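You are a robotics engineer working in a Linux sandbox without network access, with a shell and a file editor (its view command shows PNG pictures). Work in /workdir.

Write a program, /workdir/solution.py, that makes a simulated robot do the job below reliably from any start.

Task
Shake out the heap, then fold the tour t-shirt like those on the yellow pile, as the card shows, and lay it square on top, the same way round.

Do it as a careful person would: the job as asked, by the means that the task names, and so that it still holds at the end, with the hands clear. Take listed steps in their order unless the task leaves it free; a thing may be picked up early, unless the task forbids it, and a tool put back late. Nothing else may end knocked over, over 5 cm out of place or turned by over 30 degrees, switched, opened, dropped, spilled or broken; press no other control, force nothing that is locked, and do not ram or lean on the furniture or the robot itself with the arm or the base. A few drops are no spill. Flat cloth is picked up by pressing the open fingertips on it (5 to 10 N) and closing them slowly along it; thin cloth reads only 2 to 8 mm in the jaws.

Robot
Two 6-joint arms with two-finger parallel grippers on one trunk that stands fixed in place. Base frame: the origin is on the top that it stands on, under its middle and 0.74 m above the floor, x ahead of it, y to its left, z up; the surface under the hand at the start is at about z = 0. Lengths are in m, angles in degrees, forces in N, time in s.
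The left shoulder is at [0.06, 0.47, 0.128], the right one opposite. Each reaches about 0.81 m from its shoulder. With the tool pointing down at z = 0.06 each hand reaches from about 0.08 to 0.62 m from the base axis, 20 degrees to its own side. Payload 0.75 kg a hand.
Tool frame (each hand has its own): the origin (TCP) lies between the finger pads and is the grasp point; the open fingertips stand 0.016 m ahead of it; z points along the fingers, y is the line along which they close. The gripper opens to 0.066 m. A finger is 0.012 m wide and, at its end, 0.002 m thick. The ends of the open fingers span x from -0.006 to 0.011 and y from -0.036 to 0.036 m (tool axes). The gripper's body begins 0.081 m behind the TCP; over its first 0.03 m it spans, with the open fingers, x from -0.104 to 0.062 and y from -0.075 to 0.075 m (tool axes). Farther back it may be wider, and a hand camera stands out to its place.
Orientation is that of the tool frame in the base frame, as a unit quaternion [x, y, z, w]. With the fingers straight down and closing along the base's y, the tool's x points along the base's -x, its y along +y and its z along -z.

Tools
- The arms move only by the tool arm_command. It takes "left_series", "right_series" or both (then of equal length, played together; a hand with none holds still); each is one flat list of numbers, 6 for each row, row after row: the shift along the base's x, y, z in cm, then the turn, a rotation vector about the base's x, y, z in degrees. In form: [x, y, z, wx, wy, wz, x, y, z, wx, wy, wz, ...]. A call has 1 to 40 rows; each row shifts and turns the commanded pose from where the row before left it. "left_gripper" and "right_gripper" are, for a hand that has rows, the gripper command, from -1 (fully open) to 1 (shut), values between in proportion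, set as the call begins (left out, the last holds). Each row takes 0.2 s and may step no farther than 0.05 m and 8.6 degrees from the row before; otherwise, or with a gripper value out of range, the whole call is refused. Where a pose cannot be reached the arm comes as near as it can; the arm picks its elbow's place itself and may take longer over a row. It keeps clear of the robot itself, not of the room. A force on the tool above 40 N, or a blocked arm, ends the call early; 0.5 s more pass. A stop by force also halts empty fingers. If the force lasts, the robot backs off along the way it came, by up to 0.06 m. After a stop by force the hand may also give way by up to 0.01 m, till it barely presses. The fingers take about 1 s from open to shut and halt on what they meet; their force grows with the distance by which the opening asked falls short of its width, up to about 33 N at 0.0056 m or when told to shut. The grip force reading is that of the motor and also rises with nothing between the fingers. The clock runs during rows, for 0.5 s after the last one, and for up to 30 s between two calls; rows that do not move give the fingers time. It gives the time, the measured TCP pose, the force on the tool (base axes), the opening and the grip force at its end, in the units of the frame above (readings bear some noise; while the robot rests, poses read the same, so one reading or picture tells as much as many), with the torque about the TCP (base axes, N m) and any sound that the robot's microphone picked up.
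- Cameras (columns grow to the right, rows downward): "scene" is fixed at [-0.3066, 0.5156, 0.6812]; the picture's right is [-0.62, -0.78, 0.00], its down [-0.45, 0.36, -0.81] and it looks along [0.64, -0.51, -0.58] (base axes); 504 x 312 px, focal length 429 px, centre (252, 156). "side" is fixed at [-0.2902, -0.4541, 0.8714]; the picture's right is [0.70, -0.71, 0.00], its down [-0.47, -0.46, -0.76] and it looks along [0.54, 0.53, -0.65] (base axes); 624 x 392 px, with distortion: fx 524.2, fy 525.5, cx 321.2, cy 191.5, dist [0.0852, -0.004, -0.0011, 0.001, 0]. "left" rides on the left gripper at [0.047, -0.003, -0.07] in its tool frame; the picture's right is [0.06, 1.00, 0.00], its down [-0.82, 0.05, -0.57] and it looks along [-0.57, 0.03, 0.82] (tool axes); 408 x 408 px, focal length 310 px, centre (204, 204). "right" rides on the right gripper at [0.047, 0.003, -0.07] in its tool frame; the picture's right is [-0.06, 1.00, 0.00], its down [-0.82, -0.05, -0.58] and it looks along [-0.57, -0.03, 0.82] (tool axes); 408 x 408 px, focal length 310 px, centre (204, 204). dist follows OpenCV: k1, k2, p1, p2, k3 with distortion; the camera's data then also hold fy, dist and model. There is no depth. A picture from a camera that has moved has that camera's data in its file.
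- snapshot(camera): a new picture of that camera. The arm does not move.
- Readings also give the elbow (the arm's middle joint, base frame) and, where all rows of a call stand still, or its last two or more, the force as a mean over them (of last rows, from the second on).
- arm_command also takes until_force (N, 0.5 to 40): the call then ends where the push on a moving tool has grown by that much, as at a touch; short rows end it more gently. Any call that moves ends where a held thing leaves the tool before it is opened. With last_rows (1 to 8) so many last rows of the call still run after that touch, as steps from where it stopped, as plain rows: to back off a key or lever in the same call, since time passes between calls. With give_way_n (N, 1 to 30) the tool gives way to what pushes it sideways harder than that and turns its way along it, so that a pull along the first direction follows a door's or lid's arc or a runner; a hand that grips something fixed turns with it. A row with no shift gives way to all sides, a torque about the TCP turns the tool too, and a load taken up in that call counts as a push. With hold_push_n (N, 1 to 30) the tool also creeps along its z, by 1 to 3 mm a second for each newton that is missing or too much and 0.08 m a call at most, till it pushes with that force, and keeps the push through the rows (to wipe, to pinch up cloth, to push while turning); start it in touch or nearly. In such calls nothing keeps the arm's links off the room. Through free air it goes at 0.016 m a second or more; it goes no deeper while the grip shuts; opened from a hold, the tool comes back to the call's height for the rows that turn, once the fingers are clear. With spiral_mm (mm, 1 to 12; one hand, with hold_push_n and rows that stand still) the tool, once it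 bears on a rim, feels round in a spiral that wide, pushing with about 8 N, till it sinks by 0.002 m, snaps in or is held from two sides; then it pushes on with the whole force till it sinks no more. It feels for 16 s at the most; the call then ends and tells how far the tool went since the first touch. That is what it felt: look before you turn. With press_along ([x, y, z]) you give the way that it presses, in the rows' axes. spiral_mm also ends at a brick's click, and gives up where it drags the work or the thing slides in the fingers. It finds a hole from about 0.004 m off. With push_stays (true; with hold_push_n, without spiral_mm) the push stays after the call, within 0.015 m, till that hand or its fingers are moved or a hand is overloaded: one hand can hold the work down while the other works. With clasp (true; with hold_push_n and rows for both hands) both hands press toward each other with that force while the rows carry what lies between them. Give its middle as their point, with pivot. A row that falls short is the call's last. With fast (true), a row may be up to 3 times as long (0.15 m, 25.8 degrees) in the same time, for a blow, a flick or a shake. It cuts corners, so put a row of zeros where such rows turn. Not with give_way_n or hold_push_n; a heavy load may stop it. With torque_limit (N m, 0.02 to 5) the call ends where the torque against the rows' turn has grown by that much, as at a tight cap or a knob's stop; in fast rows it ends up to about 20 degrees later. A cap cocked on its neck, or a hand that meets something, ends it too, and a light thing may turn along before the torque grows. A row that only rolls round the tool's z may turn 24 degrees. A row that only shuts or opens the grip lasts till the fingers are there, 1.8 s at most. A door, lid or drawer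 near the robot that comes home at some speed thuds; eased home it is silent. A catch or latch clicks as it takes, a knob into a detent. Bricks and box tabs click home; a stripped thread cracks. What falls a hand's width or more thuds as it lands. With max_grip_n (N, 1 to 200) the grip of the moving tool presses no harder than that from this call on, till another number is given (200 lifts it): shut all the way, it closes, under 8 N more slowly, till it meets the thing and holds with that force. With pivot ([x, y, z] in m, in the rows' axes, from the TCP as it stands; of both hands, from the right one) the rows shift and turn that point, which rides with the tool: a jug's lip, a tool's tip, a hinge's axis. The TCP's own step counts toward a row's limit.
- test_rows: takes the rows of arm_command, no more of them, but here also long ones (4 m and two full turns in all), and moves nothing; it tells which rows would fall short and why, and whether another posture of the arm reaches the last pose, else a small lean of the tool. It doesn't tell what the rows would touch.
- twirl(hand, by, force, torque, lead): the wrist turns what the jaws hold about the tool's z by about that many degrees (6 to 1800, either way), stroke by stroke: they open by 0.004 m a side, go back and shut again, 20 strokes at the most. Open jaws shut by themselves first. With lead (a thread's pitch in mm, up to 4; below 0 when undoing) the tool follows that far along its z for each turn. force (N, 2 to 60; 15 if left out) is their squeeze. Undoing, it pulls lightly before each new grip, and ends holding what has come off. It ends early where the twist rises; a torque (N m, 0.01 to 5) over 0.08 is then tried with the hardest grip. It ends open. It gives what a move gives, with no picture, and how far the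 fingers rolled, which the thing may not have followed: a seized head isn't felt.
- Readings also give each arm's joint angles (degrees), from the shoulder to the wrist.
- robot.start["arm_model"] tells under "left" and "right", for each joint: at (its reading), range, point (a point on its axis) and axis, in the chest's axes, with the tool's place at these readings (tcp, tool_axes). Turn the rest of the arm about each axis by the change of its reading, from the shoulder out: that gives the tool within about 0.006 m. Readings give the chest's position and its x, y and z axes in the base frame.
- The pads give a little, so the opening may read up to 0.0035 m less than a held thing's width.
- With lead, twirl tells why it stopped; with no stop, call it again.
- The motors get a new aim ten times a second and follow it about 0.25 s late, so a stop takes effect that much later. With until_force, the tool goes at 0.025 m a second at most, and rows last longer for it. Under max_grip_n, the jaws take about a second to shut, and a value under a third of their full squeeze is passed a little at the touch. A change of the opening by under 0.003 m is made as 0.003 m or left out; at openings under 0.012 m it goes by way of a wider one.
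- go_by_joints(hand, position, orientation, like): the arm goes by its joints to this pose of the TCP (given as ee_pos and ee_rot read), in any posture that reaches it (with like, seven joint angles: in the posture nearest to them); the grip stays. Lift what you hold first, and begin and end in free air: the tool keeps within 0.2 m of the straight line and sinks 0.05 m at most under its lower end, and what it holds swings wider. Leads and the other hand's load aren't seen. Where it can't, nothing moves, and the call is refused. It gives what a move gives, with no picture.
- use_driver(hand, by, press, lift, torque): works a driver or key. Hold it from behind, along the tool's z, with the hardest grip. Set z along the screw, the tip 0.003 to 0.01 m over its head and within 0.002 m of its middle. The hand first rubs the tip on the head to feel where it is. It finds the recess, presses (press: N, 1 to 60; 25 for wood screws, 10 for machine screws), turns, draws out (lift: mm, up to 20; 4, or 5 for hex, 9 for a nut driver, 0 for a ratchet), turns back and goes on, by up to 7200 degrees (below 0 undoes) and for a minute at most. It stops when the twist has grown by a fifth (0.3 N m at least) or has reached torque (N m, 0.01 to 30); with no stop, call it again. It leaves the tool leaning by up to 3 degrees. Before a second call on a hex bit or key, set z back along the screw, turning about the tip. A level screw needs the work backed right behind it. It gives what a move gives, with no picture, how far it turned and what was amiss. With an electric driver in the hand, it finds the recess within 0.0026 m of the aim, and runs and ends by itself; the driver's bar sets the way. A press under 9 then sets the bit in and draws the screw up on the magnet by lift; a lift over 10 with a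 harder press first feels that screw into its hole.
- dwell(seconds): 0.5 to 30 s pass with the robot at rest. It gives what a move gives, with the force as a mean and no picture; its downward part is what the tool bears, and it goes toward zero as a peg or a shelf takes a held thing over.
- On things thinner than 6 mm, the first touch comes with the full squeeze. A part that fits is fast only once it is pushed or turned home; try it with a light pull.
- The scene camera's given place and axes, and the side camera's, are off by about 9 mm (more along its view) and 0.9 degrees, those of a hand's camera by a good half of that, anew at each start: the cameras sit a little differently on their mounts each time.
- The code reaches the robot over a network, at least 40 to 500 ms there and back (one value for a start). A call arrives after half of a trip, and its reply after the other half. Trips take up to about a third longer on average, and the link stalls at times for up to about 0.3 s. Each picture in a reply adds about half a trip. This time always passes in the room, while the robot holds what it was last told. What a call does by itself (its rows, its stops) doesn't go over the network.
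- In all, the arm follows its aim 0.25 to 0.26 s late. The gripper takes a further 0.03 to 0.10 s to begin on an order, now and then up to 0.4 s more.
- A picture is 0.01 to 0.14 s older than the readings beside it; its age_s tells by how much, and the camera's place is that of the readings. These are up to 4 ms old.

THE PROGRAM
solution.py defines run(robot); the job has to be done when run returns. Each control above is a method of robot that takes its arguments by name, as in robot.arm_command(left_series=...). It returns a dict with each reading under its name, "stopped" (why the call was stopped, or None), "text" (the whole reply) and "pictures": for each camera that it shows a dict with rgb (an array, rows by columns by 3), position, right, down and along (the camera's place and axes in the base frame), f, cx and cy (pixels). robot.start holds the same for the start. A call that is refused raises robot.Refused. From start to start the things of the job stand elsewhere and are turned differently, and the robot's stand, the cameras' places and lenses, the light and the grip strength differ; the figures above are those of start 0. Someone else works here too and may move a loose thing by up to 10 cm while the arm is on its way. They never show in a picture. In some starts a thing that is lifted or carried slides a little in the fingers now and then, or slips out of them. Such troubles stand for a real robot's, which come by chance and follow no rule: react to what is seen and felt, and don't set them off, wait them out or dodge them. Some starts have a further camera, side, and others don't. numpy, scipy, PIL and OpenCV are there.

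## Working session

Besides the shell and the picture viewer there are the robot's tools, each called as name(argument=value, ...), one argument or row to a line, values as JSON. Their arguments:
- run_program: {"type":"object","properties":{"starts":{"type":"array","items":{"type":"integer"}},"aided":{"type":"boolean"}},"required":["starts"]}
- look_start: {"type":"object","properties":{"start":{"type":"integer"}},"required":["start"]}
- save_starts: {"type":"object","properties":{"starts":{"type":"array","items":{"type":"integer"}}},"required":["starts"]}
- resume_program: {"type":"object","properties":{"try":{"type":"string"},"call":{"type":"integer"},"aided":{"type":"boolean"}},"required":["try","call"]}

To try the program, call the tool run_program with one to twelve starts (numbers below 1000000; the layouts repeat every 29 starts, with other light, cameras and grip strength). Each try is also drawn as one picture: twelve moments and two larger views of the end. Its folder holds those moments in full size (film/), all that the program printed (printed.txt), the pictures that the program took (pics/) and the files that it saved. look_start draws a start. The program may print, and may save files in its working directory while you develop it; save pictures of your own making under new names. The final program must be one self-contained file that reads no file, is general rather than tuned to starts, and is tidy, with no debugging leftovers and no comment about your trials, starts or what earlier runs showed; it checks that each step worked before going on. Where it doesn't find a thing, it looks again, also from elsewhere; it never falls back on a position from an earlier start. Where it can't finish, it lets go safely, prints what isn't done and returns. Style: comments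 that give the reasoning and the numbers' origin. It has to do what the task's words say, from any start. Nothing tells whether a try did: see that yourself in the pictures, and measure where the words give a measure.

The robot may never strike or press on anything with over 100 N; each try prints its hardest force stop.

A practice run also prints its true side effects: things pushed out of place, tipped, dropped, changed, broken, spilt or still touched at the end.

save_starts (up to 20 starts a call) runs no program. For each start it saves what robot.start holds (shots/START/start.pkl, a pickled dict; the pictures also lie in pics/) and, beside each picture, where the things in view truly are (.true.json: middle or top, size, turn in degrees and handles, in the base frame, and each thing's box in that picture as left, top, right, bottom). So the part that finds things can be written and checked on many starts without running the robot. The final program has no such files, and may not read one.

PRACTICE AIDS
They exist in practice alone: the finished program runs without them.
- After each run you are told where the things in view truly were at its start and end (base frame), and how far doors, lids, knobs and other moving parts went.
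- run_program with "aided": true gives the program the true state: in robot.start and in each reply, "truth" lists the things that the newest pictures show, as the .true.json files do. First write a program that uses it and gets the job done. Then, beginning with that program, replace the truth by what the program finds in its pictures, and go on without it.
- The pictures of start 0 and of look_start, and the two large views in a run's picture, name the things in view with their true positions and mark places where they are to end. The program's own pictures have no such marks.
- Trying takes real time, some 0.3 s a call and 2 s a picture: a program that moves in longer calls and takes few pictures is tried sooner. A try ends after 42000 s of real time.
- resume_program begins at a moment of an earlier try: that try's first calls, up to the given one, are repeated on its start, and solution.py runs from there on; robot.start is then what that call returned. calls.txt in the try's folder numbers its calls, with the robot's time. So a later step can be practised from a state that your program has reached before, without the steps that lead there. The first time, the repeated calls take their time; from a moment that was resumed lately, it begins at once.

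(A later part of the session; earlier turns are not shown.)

```bash
cd /workdir; cat src/72_spread.py
```

```text
# --------------------------------------------------------------- spreading

# Of each side of the shirt, the right hand takes the hem corner and the left hand the sleeve tip.
CORNER = {"right": HEM, "left": SLEEVE}
OUTWARD = {"right": toward(-45), "left": toward(13)}
CORNER_SLACK = {"right": 0.045, "left": 0.032}      # so far out of place, a corner is still drawn straight in folding
# Laying down by two hands, row by row: the share of the way that is made, and the height as a share
# of the hanging length. The hands come straight down till the cloth's lower end lies on the table,
# and then go forward about as fast as they sink, so that it is neither dragged nor piled up.
LAYING = np.array([[0, 1.16], [0, 1.065], [0, 0.97], [0, 0.87], [0, 0.775], [0.083, 0.715], [0.167, 0.655],
                   [0.25, 0.59], [0.333, 0.53], [0.417, 0.47], [0.5, 0.41], [0.583, 0.355], [0.667, 0.305],
                   [0.75, 0.25], [0.833, 0.195], [0.917, 0.145], [1, 0.09], [1, 0.025]])
DIAGONAL = length(SLEEVE + HEM * (1, -1))       # from a sleeve's tip to the opposite hem corner: no line is longer
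WHOLE_TRAIL = DIAGONAL - 2 * CORNER_GRIP - 0.036      # hems and cuffs curl, which takes some 3 cm off
CUFF_STEP, SHOULDER_STEP = 0.145, 0.097     # a free sleeve stands out steeply at its cuff, and slopes at its shoulder
# A sleeve sticks out 0.1 m farther than a hem corner. With its hand higher by more than that, the hem hangs taut.
SHAKE_TILT, LAY_TILT = 0.17, 0.135
HIGHEST = 0.55          # the left hand reaches so high all along the way of laying
MOST_LAYS = 9           # a pleat that has outlasted so many is better shaken out from a single corner
TRAIL_VIEW = viewing("right", np.array([0.32, -0.14, 0.28]), np.array([0.33, 0.03, 0]), -35)


def open_share(patch):
    return area(patch.mask) / cv2.contourArea(SHIRT.corners.astype(np.float32))


def cuff_faces_right(patch, frame):
    """Whether the cloth that reaches back from the hands' line falls off steeply to the right, and only there."""
    u, v = frame.local(patch.points).T
    reach = np.array([np.max(-u[abs(v - s) < 0.004], initial=0) for s in np.arange(-0.23, 0.201, 0.005)])
    # Steps are taken over 5 cm. The free sleeve lies 0.25 to 0.33 m back; steps nearer to the hands are pleats.
    steps = (reach[10:] - reach[:-10]) * (np.maximum(reach[10:], reach[:-10]) > 0.21)
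    return steps.max() > CUFF_STEP and steps.min() > -SHOULDER_STEP


class Spread:
    """What is seen of the shirt: how its flat part lies, and how well its corners show."""

    def __init__(self, patch, guess=None):
        self.patch = patch
        self.lie = SHIRT.refined(guess, patch) if guess else SHIRT.fitted(patch, range(0, 360, 4))
        self.misses = SHIRT.misses(self.lie, patch)[0]
        self.matched = SHIRT.matched(self.lie, patch)
        # Doubled along any one line, the shirt still covers more than half of its area.
        self.recognised = open_share(patch) > 0.52
        inked = ~patch.top.yellow & patch.mask & (length(GRID - self.lie.place(PRINT)) < 0.07)
        self.face_up = area(inked) > 0.002      # the disc covers 0.005 square metres
        self.due = {(h, side): self.lie.place(CORNER[h] * (side, 1)) for h in HANDS for side in (1, -1)}
        self.tips, self.showing = {}, {}
        for (hand, side), due in self.due.items():
            # A corner shows from 0 to 1, by how near its place and how square the tip is that stands for it.
            tip = patch.tip_toward(self.lie.axes @ (OUTWARD[hand] * (side, 1)), due, 0.09)
            self.tips[hand, side] = due if tip is None else tip
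            self.showing[hand, side] = 0 if tip is None else np.exp(-(length(tip - due) / 0.06)**2) * patch.squareness(tip)

    def worth(self, side):
        """How well a side shows; a hem corner that is not the true one does more harm than such a sleeve tip."""
        return self.showing["right", side] * np.sqrt(self.showing["left", side])

    def miss_near(self, uv, within):
        """How far the cloth's edge is from the pattern's, on average round a place of the pattern."""
        return self.misses[length(SHIRT.points - uv) < within].mean()

    def roughness(self):
        """The worst fault, in units of what folding still smooths out: a pleat, a tucked collar or hem, a slack corner."""
        # Its blurred rim makes a quite flat shirt look 4 % larger than the pattern.
        return max((1.04 - open_share(self.patch)) / 0.065,
                   self.miss_near((0, SHIRT_LENGTH), 0.13) / 0.013, self.miss_near((0, 0), 0.1) / 0.008,
                   *(length(self.tips[key] - due) / CORNER_SLACK[key[0]] if self.showing[key] else np.inf
                     for key, due in self.due.items()))

    def spot(self, hand, side, line=None):
        tip = self.tips[hand, side]
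        return corner_spot(tip, self.patch.outward_at(tip), line)


class Spreader:
    """Gets the shirt from a heap to lying flat and face down.

    Whatever a hanging cloth is held by, a corner hangs lowest. So one hand finds the ends of a
    diagonal; laid down by these the shirt shows a whole side, and laid down by that it is flat.
    """

    def __init__(self, job):
        self.job, self.arms, self.hands = job, job.arms, job.hands
        self.laid = []      # where the hands were when they last laid the shirt down
        self.lays = 0           # by a side, since the shirt last hung from one hand
        self.before = []        # its roughness before each of those by the side that is held now
        self.misses = 0         # pinches that missed in a row

    def free_x(self, y, gap):
        """How far ahead a thing may be at y if it is to keep this gap from the card."""
        xs = np.arange(0.36, 0.62, 0.005)
        blocked = sample(self.job.table.space, np.c_[xs, np.full(len(xs), y)]) < 0
        return (xs[blocked.argmax()] if blocked.any() else xs[-1]) - gap

    def trail(self, hanging):
        """Hang the shirt from the left hand, shake it and lay it toward +y; returns a spot at its loose end."""
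        first = np.array([min(0.33, self.free_x(0, 0.16)), -0.05])
        way = np.array([0.03, hanging + 0.06])      # longer than the cloth, which draws it straight
        roll = np.clip(self.arms.pose["left"][5], -120, 0)
        move = self.arms.move().by(UP * 0.07, ["left"], CALM)
        move.to({"left": place(at(first, 0.605), 40, 0, roll), "right": PARK["right"]})
        for _ in range(2):
            move.by(-UP * 0.13, ["left"], rows=1).by(UP * 0.13, ["left"], rows=1)
        move.wait(2 * ROW).to({"left": place(at(first + 0.08 * way, hanging - 0.03), 30, 0, roll)})
        move.to({"left": place(at(first + 0.5 * way, hanging / 2), 0, 0, roll)})
        move.to({"left": at(first + 0.87 * way, 0.07), "right": TRAIL_VIEW})
        move.to({"left": at(first + way, 0.035)}, CALM).run()
        self.hands.check("left")
        self.laid = [self.arms.pose["left"][:2]]
        cloth = self.job.shirt_in(self.job.eyes.snap("right"))
        tip = cloth.farthest_from(self.laid[0])
        return corner_spot(tip, cloth.outward_at(tip))

    def took(self, spots):
        """Pinch the spots if they are in reach."""
        if self.hands.plan(spots) is None:
            return False
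        self.hands.pinch(spots)
        return True

    def shake_out(self, height):
        """Take the heap in the middle with wide open fingers; held there, it hangs some 0.4 m long."""
        heap = self.job.look()
        depth = distance_to(~heap.mask)[heap.mask]
        inner = heap.points[depth > depth.max() / 2]
        for xy in inner[np.argsort(length(inner - heap.centre))][::100]:
            if self.took({"left": Spot(xy - (FULL_OPENING / 2, 0), 0, FULL_OPENING, range(-30, 31, 15), height)}):
                return self.trail(0.42)
        raise Trouble("the heap is out of reach")

    def take_back(self):
        """Lift a badly laid shirt off the pile by the part that lies nearest to the left arm."""
        pile = self.job.table.pile
        spots = [Spot(pile.lie.place((u, v)), pile.lie.way, 0.05, range(-90, 91, 15), pile.height + PRESS)
                 for u in (-0.05, 0, 0.05) for v in (0.04, 0, -0.04)]
        self.hands.let_go()
        for spot in sorted(spots, key=lambda s: length(s.inner - SHOULDER["left"][:2])):
            if self.took({"left": spot}):
                self.arms.move().by(UP * 0.35, ["left"], CALM).run()
                return self.trail(0.45)
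        raise Trouble("the shirt on the pile is out of reach")

    def stretch(self, spot, least=WHOLE_TRAIL):
        """Go from one lowest corner to the next till the trail is a diagonal, and lay the shirt down by its ends."""
        self.job.check_time()
        self.lays, self.before = 0, []
        for tries_left in (2, 1, 0):
            self.hands.let_go()
            self.hands.pinch({"left": spot})
            spot = self.trail(DIAGONAL - CORNER_GRIP)
            if (length(spot.inner - self.laid[0]) > least or not tries_left) and self.took({"right": spot}):
                self.lay_by_ends()
                return self.go_on_from_ends()
            least = WHOLE_TRAIL

    def stretch_from_sleeve(self, spot):
        """From a sleeve the opposite hem corner hangs lowest, even if the sleeve's tip is folded in by 2 cm."""
        self.stretch(spot, WHOLE_TRAIL - 0.02)

    def hang(self, span, depth, squared):
        """Hang the shirt, depth long, from both hands and shake it."""
        hands = self.hands
        high, line = np.array([0.32, 0.11 if squared else 0.15]), hands.held["left"] - hands.held["right"]
        move = self.arms.move().by(UP * 0.07, speed=CALM)
        move.to(hands.pair((high + hands.held["right"] + line / 2) / 2, 88 + wrap(heading(line) - 88) / 3,
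                           min(span, length(line)), 0.6 * depth, squared=squared))
        tilt = SHAKE_TILT * squared
        move.to(hands.pair(high, 88, span, min(1.14 * depth, HIGHEST - tilt / 2), tilt, squared=squared))
        for _ in range(2):
            move.by(-UP * 0.1, rows=1).by(UP * 0.1, rows=1)
        move.wait(3 * ROW).run()
        hands.check(*HANDS)

    def lay(self, span, depth, first, last, squared):
        """Lay the hanging shirt down; first and last are the middle between the hands and their line's heading."""
        move = self.arms.move()
        for k, (made, height) in enumerate(LAYING):
            turned = min(made * (2.5 - 1.5 * made), 1)      # the line is straight before much cloth is down
            x, y, way = np.add(first, np.subtract(last, first) * (made, made, turned))
            tilt = LAY_TILT * min(height / 0.8, 1) * squared
            z = min(height * (depth - 0.037 * squared) + tilt / 2, HIGHEST - tilt / 2)      # the hem is the shorter edge
            move.to(self.hands.pair(np.array([x, y]), way, span, z, tilt, squared=squared), rows=1 if k else 5)
        move.run()
        self.hands.check(*HANDS)
        self.laid = [self.arms.pose[h][:2] for h in HANDS]

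    def lay_by_ends(self):
        """Lay the shirt down toward the card by the ends of a diagonal."""
        held = self.hands.held
        span = min(length(held["left"] - held["right"]) + 0.015, DIAGONAL - 2 * CORNER_GRIP)
        last = np.array([min(0.42, self.free_x(-0.05, 0.085)), -0.05]) + span / 2 * toward(82)
        self.hang(span, 0.33, 0)
        self.lay(span, 0.33, (0.16, 0.14, 78), (*last, 82), 0)

    def go_on_from_ends(self):
        """Laid down by a diagonal, the shirt shows its free sleeve, whose cuff faces the hem corner that is held."""
        patch, (left, right) = self.job.look_past_right_hand(), self.laid
        frame = Lie((left + right) / 2, heading(left - right))
        if cuff_faces_right(patch, frame):
            # The right hand has the hem corner and keeps it; with the free sleeve, that makes a side.
            tip = patch.tip_toward(frame.axes @ toward(202))
            spots = {"left": corner_spot(tip, patch.outward_at(tip), heading(tip - right)), "right": Spot(right, 0, 0, [])}
            if self.took({"left": bound_for(spots, self.side_ends())["left"]}):
                return self.lay_by_side(0.06)
        # The ends are the wrong way round, so the left hand takes over the right one's, which is a true corner.
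        patch = self.job.look()
        tip = patch.tip_toward(-frame.axes[:, 1], patch.nearest_to(right), 0.06)
        spot = corner_spot(tip, patch.outward_at(tip))
        if self.hands.plan({"left": spot}):
            self.stretch_from_sleeve(spot)

    def side_ends(self):
        """Where the fingertips are when the shirt has been laid out by its far side."""
        return {h: self.job.table.layout.place(CORNER[h] - CORNER_GRIP * OUTWARD[h]) for h in HANDS}

    def side_spots(self, seen, side):
        line = heading(seen.tips["left", side] - seen.tips["right", side])
        return bound_for({h: seen.spot(h, side, line) for h in HANDS}, self.side_ends())

    def lay_by_side(self, slack):
        """Lay the shirt out by a side, drawing up to so much slack out of it."""
        ends, held = self.side_ends(), self.hands.held
        line, depth = ends["left"] - ends["right"], SLEEVE[0] + HEM[0]
        span = min(length(held["left"] - held["right"]) + slack, length(line) + 0.006)
        self.lays += 1
        self.hang(span, depth, 1)
        self.lay(span, depth, (0.04, 0.12, 104), (*(ends["right"] + line / 2), heading(line)), 1)
        self.hands.let_go(sweep=at(0.03 * toward(-15), 0))

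    def by_a_side(self, seen):
        """The side that is held ends as side 1, so the shirt turns over when it is held by side -1."""
        # That is wanted when the print is up. It also helps when two lays have gained
        # little, since a pleat at a corner is taken up again with each pinch of that corner.
        rough = min(seen.roughness(), 3)
        stuck = len(self.before) > 1 and rough > 0.8 * self.before[-2]
        wanted = -1 if seen.face_up else 1
        for side in [-1] if stuck else sorted((1, -1), key=lambda s: -seen.worth(s) * (1.7 if s == wanted else 1)):
            # The corners that have just been held are known to be true ones, however they look.
            least = 0.1 if side == 1 and self.lays else 0.3
            if self.lays < MOST_LAYS and seen.worth(side) > least and self.took(self.side_spots(seen, side)):
                self.before = self.before + [rough] if side == 1 else []
                self.lay_by_side(0.03)
                return True
        return False

    def by_a_sleeve(self, seen):
        for side in sorted((1, -1), key=lambda s: -seen.showing["left", s]):
            spot = seen.spot("left", side)
            if seen.showing["left", side] > 0.4 and self.hands.plan({"left": spot}):
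                self.stretch_from_sleeve(spot)
                return True
        return False

    def by_a_tip(self, patch):
        """What lies farthest from where the shirt was last held is a corner."""
        held = np.linspace(self.laid[0], self.laid[-1], 20)
        for tip in patch.edge[np.argsort(-cKDTree(held).query(patch.edge)[0])][:200:20]:
            spot = corner_spot(tip, patch.outward_at(tip))
            if self.hands.plan({"left": spot}):
                self.stretch(spot)
                return True
        return False

    def ready(self, seen):
        """Whether the shirt lies flat and face down where it can be folded; each further lay lowers the demand a little."""
        return (seen.roughness() < np.clip(0.76 + 0.08 * self.lays, 1, 1.3) and not seen.face_up
                and abs(wrap(seen.lie.way - self.job.table.layout.way)) < 15)

    def step(self, seen):
        """One step toward flat, by the shortest way that what is seen allows and that has not just failed."""
        if seen.recognised and self.misses < 2 and (self.by_a_side(seen) or self.by_a_sleeve(seen)):
            return
        if not (self.laid and self.misses == 0 and self.by_a_tip(seen.patch)):
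            # The heap is some 7 cm high and covers a sixth of the shirt's area; each pinch that misses goes deeper.
            heights = (0.05, 0.03, 0.012) if open_share(seen.patch) < 0.21 else (0.012, 0.004, 0.0)
            self.stretch(retried(self.shake_out, heights))

    def spread(self):
        """Go on till the shirt has been laid down ready for folding; returns how it lies."""
        while True:
            seen = Spread(self.job.look())
            if self.laid and self.ready(seen):
                self.laid, self.lays, self.before = [], 0, []
                return seen.lie
            self.job.check_time()
            try:
                self.step(seen)
                self.misses = 0
            except Missed:
                self.misses += 1
```

```bash
cd /workdir; cat src/00_head.py src/50_table.py src/60_hands.py src/70_job.py
```

```text
"""Shake out the heaped tour t-shirt, fold it as the card shows and lay it on the pile.

1. Survey: the cameras and the arms' readings are calibrated on the table's wood grain; the
   pile, the card and the free table are found in views from above.
2. Spread: the shirt is hung from one lowest corner after the other and shaken, till a hem corner
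   and the sleeve of the same side are held. By these it is laid out, until it is flat and face down.
3. Fold: both sides with their sleeves go in to the pile's width, then the hem goes to the collar.
4. Stack: the bundle is lifted by its collar end and laid on the pile, which turns the print up.

The shirt is looked at anew before each pinch, and the jaws are read after each pinch and carry.
What has gone wrong is spread and folded again. Lengths are in metres, angles in degrees.
"""
# ---------------------------------------------------------- shirt and table

# The flat shirt in metres, as measured from above: u across from the middle, v up from the hem.
HEM, SLEEVE, SEAM = np.array([0.168, 0.0]), np.array([0.271, 0.365]), np.array([0.165, 0.437])
SHIRT_LENGTH = 0.472
COLLAR = [(0.063, SHIRT_LENGTH), (0.025, 0.459)]
SHIRT = Shape([HEM, (0.168, 0.285), (0.218, 0.272), SLEEVE, SEAM, *COLLAR])
PRINT = np.array([0.0, 0.318])


class Pile:
    """The folded shirts: how the top one lies (v toward its collar), its size and its height."""

    def __init__(self, eyes, pictures):
        self.label = self.find_label(eyes, pictures)
        if self.label is None:
            raise Trouble("the pile's print is not seen")
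        self.height = self.label[2]
        patch = eyes.top(pictures, self.height).cloth_at(self.label)
        centre, sides, angle = cv2.minAreaRect(patch.outline.astype(np.float32))
        # The print sits toward the fold, away from the collar.
        quarter = max(range(4), key=lambda k: toward(angle + 90 * k) @ (centre - self.label[:2]))
        self.length, self.width = sides[quarter % 2], sides[1 - quarter % 2]
        # The corners are rounded, so the sides lie some 3 mm inside the rectangle round them.
        u, v = self.width / 2 - 0.004, self.length / 2 - 0.003
        self.lie = Shape([(u, -v), (u, v)]).refined(Lie(centre, angle + 90 * quarter), patch)

    @staticmethod
    def find_label(eyes, pictures):
        """The point, 1.5 to 12 cm above the table, at which most sight lines to a print meet, or None."""
        lines = [(p.pos, unit(p.rays(pixel))) for p in pictures for pixel in eyes.prints(p, 0.04)]
        origins, rays = np.reshape(lines, (-1, 2, 3)).transpose(1, 0, 2)
        across = np.eye(3) - rays[:, :, None] * rays[:, None]

        def meeting(used):
            return np.linalg.solve(across[used].sum(axis=0), np.einsum("kij,kj->i", across[used], origins[used]))

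        points = [meeting([i, j]) for i in range(len(rays)) for j in range(i) if rays[i] @ rays[j] < 0.98]
        groups = [length(np.einsum("kij,kj->ki", across, p - origins)) < 0.005 for p in points if 0.015 < p[2] < 0.12]
        return meeting(max(groups, key=sum)) if max(map(sum, groups), default=0) > 1 else None

    def mask(self, margin):
        return polygon(self.lie.place(np.array([[1, 1], [1, -1], [-1, -1], [-1, 1]])
                                      * (self.width / 2 + margin, self.length / 2 + margin)))


class Table:
    """Where the table is free, and the place on it at which the shirt can lie flat."""

    def __init__(self, pile, top):
        self.pile, self.top = pile, top
        free = top.seen.copy()
        for mask in patches(top.yellow):
            free |= mask
        free = shrink(grow(free, 6), 4) & ~pile.mask(0.006)
        self.space = distance_to(~free) - distance_to(free)
        # What hides the wood beyond the work area is the card, which leans back by 20 degrees.
        card = ~free & ~pile.mask(0.02) & (GRID[..., 0] > 0.4) & (abs(GRID[..., 1]) < 0.4)
        foot = GRID[::4, ::4][card[::4, ::4]]
        self.room = Room([at(p + (0.34 * z, 0), z) for z in np.arange(0, 0.28, 0.018) for p in foot]
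                         + [at(p, pile.height) for p in GRID[::4, ::4][pile.mask(0)[::4, ::4]]])
        self.spare, self.layout = self.find_layout()

    def find_layout(self):
        """The room to spare round the flat shirt, and its place.

        The hem goes toward the right arm, which has to reach its corners, the sleeves to the left arm.
        """
        cloth = np.vstack([SHIRT.points[::2], np.mgrid[-0.1:0.11:0.05, 0.05:0.41:0.05].reshape(2, -1).T])
        origins = np.mgrid[0.16:0.36:0.005, -0.12:0.1:0.005].reshape(2, -1).T
        found = []
        for way in range(74, 107, 4):
            points = origins[:, None] + Lie((0, 0), way).place(cloth)
            spare = sample(self.space, points).min(axis=1)
            # Within 14 cm of its own shoulder the left hand could not take the near sleeve.
            sleeves = origins + Lie((0, 0), way).place(SLEEVE * (-1, 1))
            spare = np.minimum(spare, length(sleeves - SHOULDER["left"][:2]) - 0.14)
            worth = np.minimum(spare, 0.025) + 0.2 * np.minimum(spare, 0.05) - 0.1 * origins[:, 1] - abs(way - 92) / 3000
            found.append((worth.max(), spare[worth.argmax()], Lie(origins[worth.argmax()], way)))
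        return max(found, key=lambda f: f[0])[1:]
# ---------------------------------------------------------------- pinching

PRESS = 0.003       # aiming this far under the table makes the soft joints press with 5 to 10 N
DEEPER = 0.005      # adds 5 to 10 N
RELEASE = 0.03      # wider open, low fingers would drag the cloth apart
CORNER_GRIP, CORNER_OPENING = 0.024, 0.034
MOST_TILT = 13      # about the fingertips' line; more would carry the wrist out of reach


class Spot:
    """A pinch: one fingertip lands on the cloth at inner, the other one the opening farther outward.

    The closing line may be skewed from that heading by the angles given, at a cost. The outer
    fingertip comes down to the height, and the inner one stays higher by the cloth's thickness.
    """
    MOST_ROLL = 160

    def __init__(self, inner, outward, opening, skews, height=0.0, thickness=0.0):
        self.inner, self.outward, self.opening = np.asarray(inner, float), outward, opening
        self.skews, self.height, self.thickness = skews, height, thickness
        self.unroll = 0.0      # by how much the wrist will have to roll back afterwards

    def pose(self, hand, grasp, opening):
        """The pose in which the fingers, so far open, just touch; a grasp is a skew, a flip and a lean."""
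        skew, flip, lean = grasp
        tilt = min(np.degrees(self.thickness / opening), MOST_TILT)
        upright = turn(at(toward(self.outward + skew + 90), 0) * tilt) @ rz(self.outward + skew + flip) @ DOWN
        middle = self.inner + toward(self.outward + skew) * opening / 2
        return touching(hand, at(middle, self.height), turn(upright[:, 1] * lean) @ upright, opening)

    def poses(self, hand, grasp):
        return [self.pose(hand, grasp, self.opening)]

    def closing(self, hand, grasp):
        """The steps from landing to holding, each a pose, an opening and a time."""
        # The fingers need 0.3 s to begin and shut at their full opening a second; meanwhile they sink on.
        return [(raised(self.pose(hand, grasp, self.opening), -PRESS - 0.0005), 0.0, 0.3 + self.opening / FULL_OPENING)]

    def cost(self, skew, lean, axes):
        return abs(skew) + lean**2 / 30

    def choices(self, room, hand):
        """The grasps that are in reach, each with its cost and its pose, best first.

        The fingertips' heights are set, so the tool is free to lean about its closing line only.
        """
        found = []
        for grasp in itertools.product(self.skews, (-90, 90), range(-42, 43, 6)):
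            poses, (skew, _, lean) = self.poses(hand, grasp), grasp
            if all(abs(p[5]) < 166 and beyond(hand, p) == 0 and not cramped(hand, p)
                   and room.gap({hand: p}) > room.MARGIN for p in poses):
                later = abs(poses[0][5] + skew - self.unroll)
                winding = 0.05 * (abs(poses[0][5]) + later) + max(later - self.MOST_ROLL, 0)
                found.append((self.cost(skew, lean, axes_of(hand, poses[0])) + winding, grasp, poses[0]))
        return sorted(found, key=lambda f: f[0])


class Step(Spot):
    """A pinch across the step from a thin layer up to a thick stack; each fingertip drags only what it bears on.

    The inner one pins the stack. To keep the outer one bearing, the jaws close by stages and tilt more at each.
    """
    MOST_ROLL = 110     # leaning over the pile will take up the rest of the wrist's range

    def __init__(self, inner, outward, opening, slant):
        super().__init__(inner, outward, opening, range(-40, 41, 10), 0.001, 0.0065)
        self.slant = slant

    def cost(self, skew, lean, axes):
        """Skew and lean add up to the slant at which the fingers will stand on the hanging cloth."""
        slant = skew - np.degrees(np.arcsin(axes[:2, 2] @ toward(self.outward + 90)))
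        return abs(slant - self.slant) + super().cost(skew, lean, axes) / 2

    def poses(self, hand, grasp):
        return [self.pose(hand, grasp, w) for w in np.linspace(self.opening, 0.008, 4)]

    def closing(self, hand, grasp):
        stages = zip(self.poses(hand, grasp), np.linspace(self.opening, 0.008, 4))
        return [(raised(pose, -PRESS), w, ROW) if w > 0.01 else (raised(pose, -PRESS), 0.0, 3 * ROW)
                for pose, w in stages][1:]


def edge_spot(point, outward, grip, thickness, height=0.0):
    """A pinch across a straight edge, which lifts all its plies as a small flap and leaves no lasting crease.

    One fingertip lands by grip inside the edge, the other one clear of it.
    """
    return Spot(point - toward(outward) * grip, outward, min(grip + 0.01, FULL_OPENING), range(-50, 51, 10),
                height, thickness)


def corner_spot(tip, pointing, line=None):
    """A pinch across the edge at a corner; at best square to the line to the other hand, if that is given."""
    outward = pointing if line is None else pointing + wrap(2 * (line + 90 - pointing)) / 2
    skews = [s for s in range(-165, 166, 15) if abs(outward + s - pointing) <= 75]
    return Spot(tip - CORNER_GRIP * toward(pointing), outward, CORNER_OPENING, skews)


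def bound_for(spots, ends):
    """Tell the spots of both hands where they will be carried to."""
    turned = wrap(heading(ends["left"] - ends["right"]) - heading(spots["left"].inner - spots["right"].inner))
    for hand, spot in spots.items():
        spot.unroll = turned - bearing(hand, ends[hand]) + bearing(hand, spot.inner)
    return spots


def grasps_for(room, spots):
    """The grasps for one hand's spot or both hands' spots that keep the arms apart, best first."""
    options = [[(cost, h, grasp, room.balls(h, pose)) for cost, grasp, pose in s.choices(room, h)]
               for h, s in spots.items()]
    for choice in sorted(itertools.product(*options), key=lambda c: sum(option[0] for option in c)):
        if room.between(*(option[3] for option in choice)) > room.APART:
            yield {hand: grasp for _, hand, grasp, _ in choice}


def backward_lean(hand, point, way, most):
    """The lean that points the fingers as far back from a heading as the arm reaches; leaning across it helps."""
    local = rz(bearing(hand, point))[:2, :2]
    across = toward(way + 90) * np.sign(toward(way + 90) @ local[:, 0])
    leans = [side * across - back * toward(way) for back in range(most, -46, -5) for side in (0, 15, 30)]
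    return next((lean for lean in leans if beyond(hand, place(point + TIP * UP, *(lean @ local)), 3) == 0), leans[-1])


def rolled_onto(hand, pose, line):
    """The pose, rolled till the jaws close as nearly along a line as they can."""
    return eased(hand, pose + [0, 0, 0, 0, 0, wrap(2 * (heading(line @ axes_of(hand, pose)) - 90)) / 2])


class Hands:
    """Pinching cloth, carrying it and letting it go."""

    def __init__(self, arms):
        self.arms = arms
        self.pinched, self.held = {}, {}      # the poses and the fingertips' places at the last pinch

    def landing(self, poses):
        """The move that presses the open fingertips down; a hand that has no part in it keeps out of the way."""
        def higher(height):
            return {h: raised(p, height) for h, p in poses.items()}

        move, above = self.arms.move(), higher(0.09)
        if len(poses) == 2 and length(poses["left"][:2] - poses["right"][:2]) < 0.27:
            # A rolling wrist trails the rest of its arm, so the hands finish rolling well apart.
            move.to({h: p + np.r_[0.05 * unit(p[:2] - above[OTHER[h]][:2]), 0.03, 0, 0, 0] for h, p in above.items()})
            move.wait(2 * ROW).to(above, rows=2)
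        else:
            move.to({**{h: PARK[h] for h in HANDS if not self.arms.holds(h)}, **above})
        return move.straight(higher(0.012), 2).straight(higher(0.001 - PRESS), 1).wait(ROW)

    def plan(self, spots):
        """The best grasps that the robot can reach and the move to them, or None.

        Grasps of about the same cost are much alike, so after one that fails, ever more are skipped.
        """
        for rank, grasps in enumerate(itertools.islice(grasps_for(self.arms.room, spots), 101)):
            if np.sqrt(rank) % 1 == 0:
                move = self.landing({h: s.poses(h, grasps[h])[0] for h, s in spots.items()})
                if move.in_reach():
                    return grasps, move
        return None

    def pinch(self, spots):
        arms, plan = self.arms, self.plan(spots)
        if plan is None:
            raise Trouble("the cloth is out of reach")
        grasps, move = plan
        if move.run({h: s.opening for h, s in spots.items()}):
            raise Missed("a hand met something on its way to the cloth")
        # On the bare table, a hand that bears little or has stayed high over its aim may have one fingertip in the air.
        deeper = {h: DEEPER * (s.height == 0 and (arms.bears(h) < 4.5 or -arms.sag(h) > 0.007 + s.thickness))
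                  for h, s in spots.items()}
        if any(deeper.values()):
            arms.move().straight({h: raised(arms.pose[h], -depth) for h, depth in deeper.items()}, 1).run()
        for step in zip(*(s.closing(h, grasps[h]) for h, s in spots.items())):
            poses, openings, seconds = zip(*step)
            poses = {h: raised(pose, -deeper[h]) for h, pose in zip(spots, poses)}
            arms.move().straight(poses, round(max(seconds) / ROW)).run(dict(zip(spots, openings)))
        self.pinched = dict(arms.pose)
        self.held = {h: (p[:3] + TIP * axes_of(h, p)[:, 2])[:2] for h, p in self.pinched.items()}
        if not all(map(arms.holds, spots)):
            raise Missed("a pinch came up empty")

    def check(self, *hands):
        if self.arms.stopped or not all(map(self.arms.holds, hands)):
            raise Trouble(self.arms.stopped or "the cloth has slipped out")

    def skew(self, hand, line):
        """By how much the closing line at the pinch was off square to a heading."""
        return wrap(2 * (heading(axes_of(hand, self.pinched[hand])[:, 1]) - line - 90)) / 2

    def carrying(self, hand, xy, z, turned=0.0, lean=(0.0, 0.0)):
        """The pose with the fingertips at xy and z, turned by so much since the pinch.

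        lean is the way in which the fingers point, seen from above, times their angle from upright.
        """
        first = self.pinched[hand]
        roll = np.clip(first[5] + bearing(hand, xy) - bearing(hand, first) - turned, -165, 165)
        pose = eased(hand, place(at(xy, z + TIP), *(lean @ rz(bearing(hand, xy))[:2, :2]), roll))
        pose[:3] += TIP * (-UP - axes_of(hand, pose)[:, 2])
        return pose

    def pair(self, centre, way, span, z, tilt=0.0, leans=(0.0, 0.0), squared=1.0, least_apart=0, closing=None):
        """Poses for both hands, the left one lying toward way from the right one and higher by tilt.

        The share squared of the pinches' skew is rolled out, so that the jaws lie flat on hanging cloth;
        or the line is given along which they are to close.
        """
        room, line = self.arms.room, heading(self.held["left"] - self.held["right"])
        half = np.sqrt(span**2 - tilt**2) * toward(way) / 2
        # The grippers are wider than a folded shirt, so close together they have to lean apart.
        for apart in range(least_apart, 40, 2):
            poses = {h: self.carrying(h, centre + k * half, z + k * tilt / 2, wrap(way - line) - squared * self.skew(h, line),
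                                      lean - k * apart * toward(way))
                     for h, k, lean in zip(HANDS, (1, -1), np.broadcast_to(leans, (2, 2)))}
            if closing is not None:
                poses = {h: rolled_onto(h, p, closing) for h, p in poses.items()}
            if room.between(*(room.balls(h, p) for h, p in poses.items())) > room.APART:
                break
        return poses

    def put_down(self):
        """Lower what still hangs from the hands onto the middle of the table, and let it go."""
        arms = self.arms
        high = [h for h in HANDS if arms.holds(h) and arms.pose[h][2] > 0.15]
        if high:
            hand, roll = high[0], arms.pose[high[0]][5]
            self.let_go([OTHER[hand]])
            move = arms.move().to({OTHER[hand]: PARK[OTHER[hand]]}).by(UP * 0.1, [hand], CALM)
            move.to({hand: place((0.3, 0.08, 0.5), 30, 0, roll)}, CALM)
            move.to({hand: place((0.3, 0.14, 0.06), 30, 0, roll)}, CALM).run()
        self.let_go()

    def let_go(self, hands=HANDS, sweep=None):
        """Open a little and draw the fingers back off the cloth; a sweep before that unrolls the flap they held."""
        arms = self.arms
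        low = [h for h in hands if arms.pose[h][2] < 0.14 or arms.opening[h] == 0]
        if low:
            move = arms.move().wait(ROW)
            if sweep is not None:
                move.wait(ROW).by(sweep, low, rows=2)
            move.to({h: move.last[h][:3] - 0.05 * axes_of(h, arms.pose[h])[:, 2] for h in low}, rows=2)
            move.by(UP * 0.07, low, rows=1).run({h: max(arms.opening[h], RELEASE) for h in low})
# --------------------------------------------------------------------- job

# Poses from which the two hand cameras together see all of the table between pile, card and edge.
LOOK = {"left": place((0.37, 0.31, 0.49), 38, -9, -162), "right": place((0.18, -0.04, 0.48), 48, 24, 148)}
LEFT_LOOK = place((0.22, 0.26, 0.55), 46, -18, -153)      # the most that the left one sees alone
PARK = {"left": place((0.35, 0.42, 0.3), roll=-90), "right": place((0.28, -0.33, 0.3), roll=90)}
# Views of the table with much lean and roll between them, which the calibration needs.
SURVEY = {"left": [place((0.3, 0.3, 0.25), -20), place((0.33, 0.1, 0.22), -10), place((0.33, 0.1, 0.22), roll=-80),
                   place((0.2, 0.2, 0.42), 30, 0, -165), place((0.45, 0.44, 0.42), 35, 0, -165), LOOK["left"]],
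          "right": [place((0.3, -0.35, 0.25), -20), place((0.3, -0.2, 0.22), -10), place((0.3, -0.2, 0.22), roll=80),
                    place((0.33, -0.17, 0.42), 30, 0, 165), place((0.1, -0.22, 0.42), 30, 0, 165), LOOK["right"]]}
JOB_SECONDS = 300       # the job takes about so long, and is given three times as much


class Job:
    """The robot's arms, eyes and hands, and what they have found on the table."""

    def __init__(self, robot):
        self.arms = Arms(robot)
        self.eyes, self.hands = Eyes(self.arms), Hands(self.arms)
        self.table = None
        self.undone = "the shirt is neither spread, folded nor on the pile"
        self.last_look = None, []       # the arms' reply at the last look, and its pictures

    def check_time(self, needed=0):
        if self.arms.reply["time_s"] + needed > 3 * JOB_SECONDS:
            raise TimeoutError("the time that was set for the job is up")

    def tour(self):
        """Pictures of the whole table by the hand cameras."""
        pictures = []
        for poses in zip(*SURVEY.values()):
            self.arms.go(dict(zip(HANDS, poses)), {h: FULL_OPENING for h in HANDS})
            pictures += self.eyes.snap(*HANDS)
        return pictures

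    def survey(self):
        """Calibrate, and find the pile, the card and the free table."""
        pictures, fixed = self.tour(), self.eyes.snap(*self.eyes.fixed)
        calibration = Calibration(self.arms.calibration.errors)
        matches, miss = calibration.fit([calibration.correct(p) for p in pictures + fixed])
        if matches < 200 or miss > CELL:
            raise Trouble("the cameras do not agree on the table")
        self.arms.calibration = calibration
        self.arms.update_poses()
        self.eyes.learn_wood(pictures + fixed)
        top = self.eyes.top(pictures)
        # The pile covers more of the table than the heap does, and shows its print.
        places = [GRID[mask].mean(axis=0) for mask in patches(top.yellow) if area(mask) > 0.015]
        table = Table(self.find_pile(places), top)
        if table.spare < -0.03:     # a sleeve's tip may curl up against something by that much
            raise Trouble("there is no room within both arms' reach to lay the shirt flat")
        if abs(wrap(table.pile.lie.way)) > 60:
            raise Trouble("the pile is so turned that the arms would have to cross over it")
        self.table, self.arms.room = table, table.room

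    def find_pile(self, places):
        """Look at each place from two sides, and from two more if need be."""
        for xy in places:
            pictures = []
            for picture in self.views_of(xy):
                pictures.append(picture)
                try:
                    pile = Pile(self.eyes, pictures)
                except Trouble:
                    continue
                if 0.8 * SHIRT_LENGTH < 2 * pile.length < 1.2 * SHIRT_LENGTH:
                    return pile
        raise Trouble("the pile is not found")

    def check_pile(self):
        """Whether the pile's own print shows; if that has moved, the pile is measured again."""
        old = self.table.pile
        pictures, label = self.print_near(old.lie.origin)
        if label is None or abs(label[2] - old.height) > 0.008:
            return False
        if length(label - old.label) > 0.01:
            pile = Pile(self.eyes, pictures)
            # Where the shirt touches the pile they look like one, and only the print's shift is known.
            if max(abs(pile.width - old.width), abs(pile.length - old.length)) > 0.01:
                pile.width, pile.length = old.width, old.length
                pile.lie = Lie(old.lie.origin + (label - old.label)[:2], old.lie.way)
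            self.table = Table(pile, self.table.top)
            self.arms.room = self.table.room
        return True

    def print_near(self, xy, least=2):
        """At least so many pictures of a place, and the middle of the print that they show there, or None."""
        pictures = []
        for picture in self.views_of(xy):
            pictures.append(picture)
            label = Pile.find_label(self.eyes, pictures)
            if label is not None and len(pictures) >= least:
                break
        return pictures, label

    def beside_pile(self, pictures, z=0.003):
        """The largest piece of cloth that the pictures show beside the pile, or None; a scrap does not count."""
        top = self.eyes.top(pictures, z)
        found = patches(top.yellow & ~self.table.pile.mask(0.015))
        return Patch(found[0], top) if found and area(found[0]) > 0.002 else None

    def shirt_in(self, pictures, z=0.003):
        patch = self.beside_pile(pictures, z)
        if patch is None:
            raise Trouble("the shirt is not in sight")
        return patch

    def overview(self):
        """Let go and take pictures from above, unless nothing has moved since the last ones."""
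        if self.last_look[0] is not self.arms.reply:
            self.hands.let_go()
            self.arms.go(LOOK, {h: FULL_OPENING for h in HANDS})
            self.last_look = self.arms.reply, self.eyes.snap(*HANDS)
        return self.last_look[1]

    def look(self, z=0.003):
        """The shirt, whose edges lie at about the height z, as seen from above or else from all round."""
        return self.beside_pile(self.overview(), z) or self.shirt_in(self.tour(), z)

    def look_past_right_hand(self):
        """Let go with the left hand only, and look at the shirt with its camera."""
        self.hands.let_go(["left"])
        self.arms.go({"left": LEFT_LOOK}, {"left": FULL_OPENING})
        return self.shirt_in(self.eyes.snap("left", *self.eyes.fixed))

    def views_of(self, xy):
        """Pictures of a place on the pile by the right hand's camera, from one side after the other."""
        self.hands.let_go()
        for shift in ((0.08, 0.02), (-0.06, 0.0), (0.02, 0.08), (0.06, -0.06)):
            pose = viewing("right", at(xy + shift, 0.38), at(xy, 0.04), 160)
            self.arms.go({"left": PARK["left"], "right": pose}, {"right": FULL_OPENING})
            yield self.eyes.snap("right")[0]
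```

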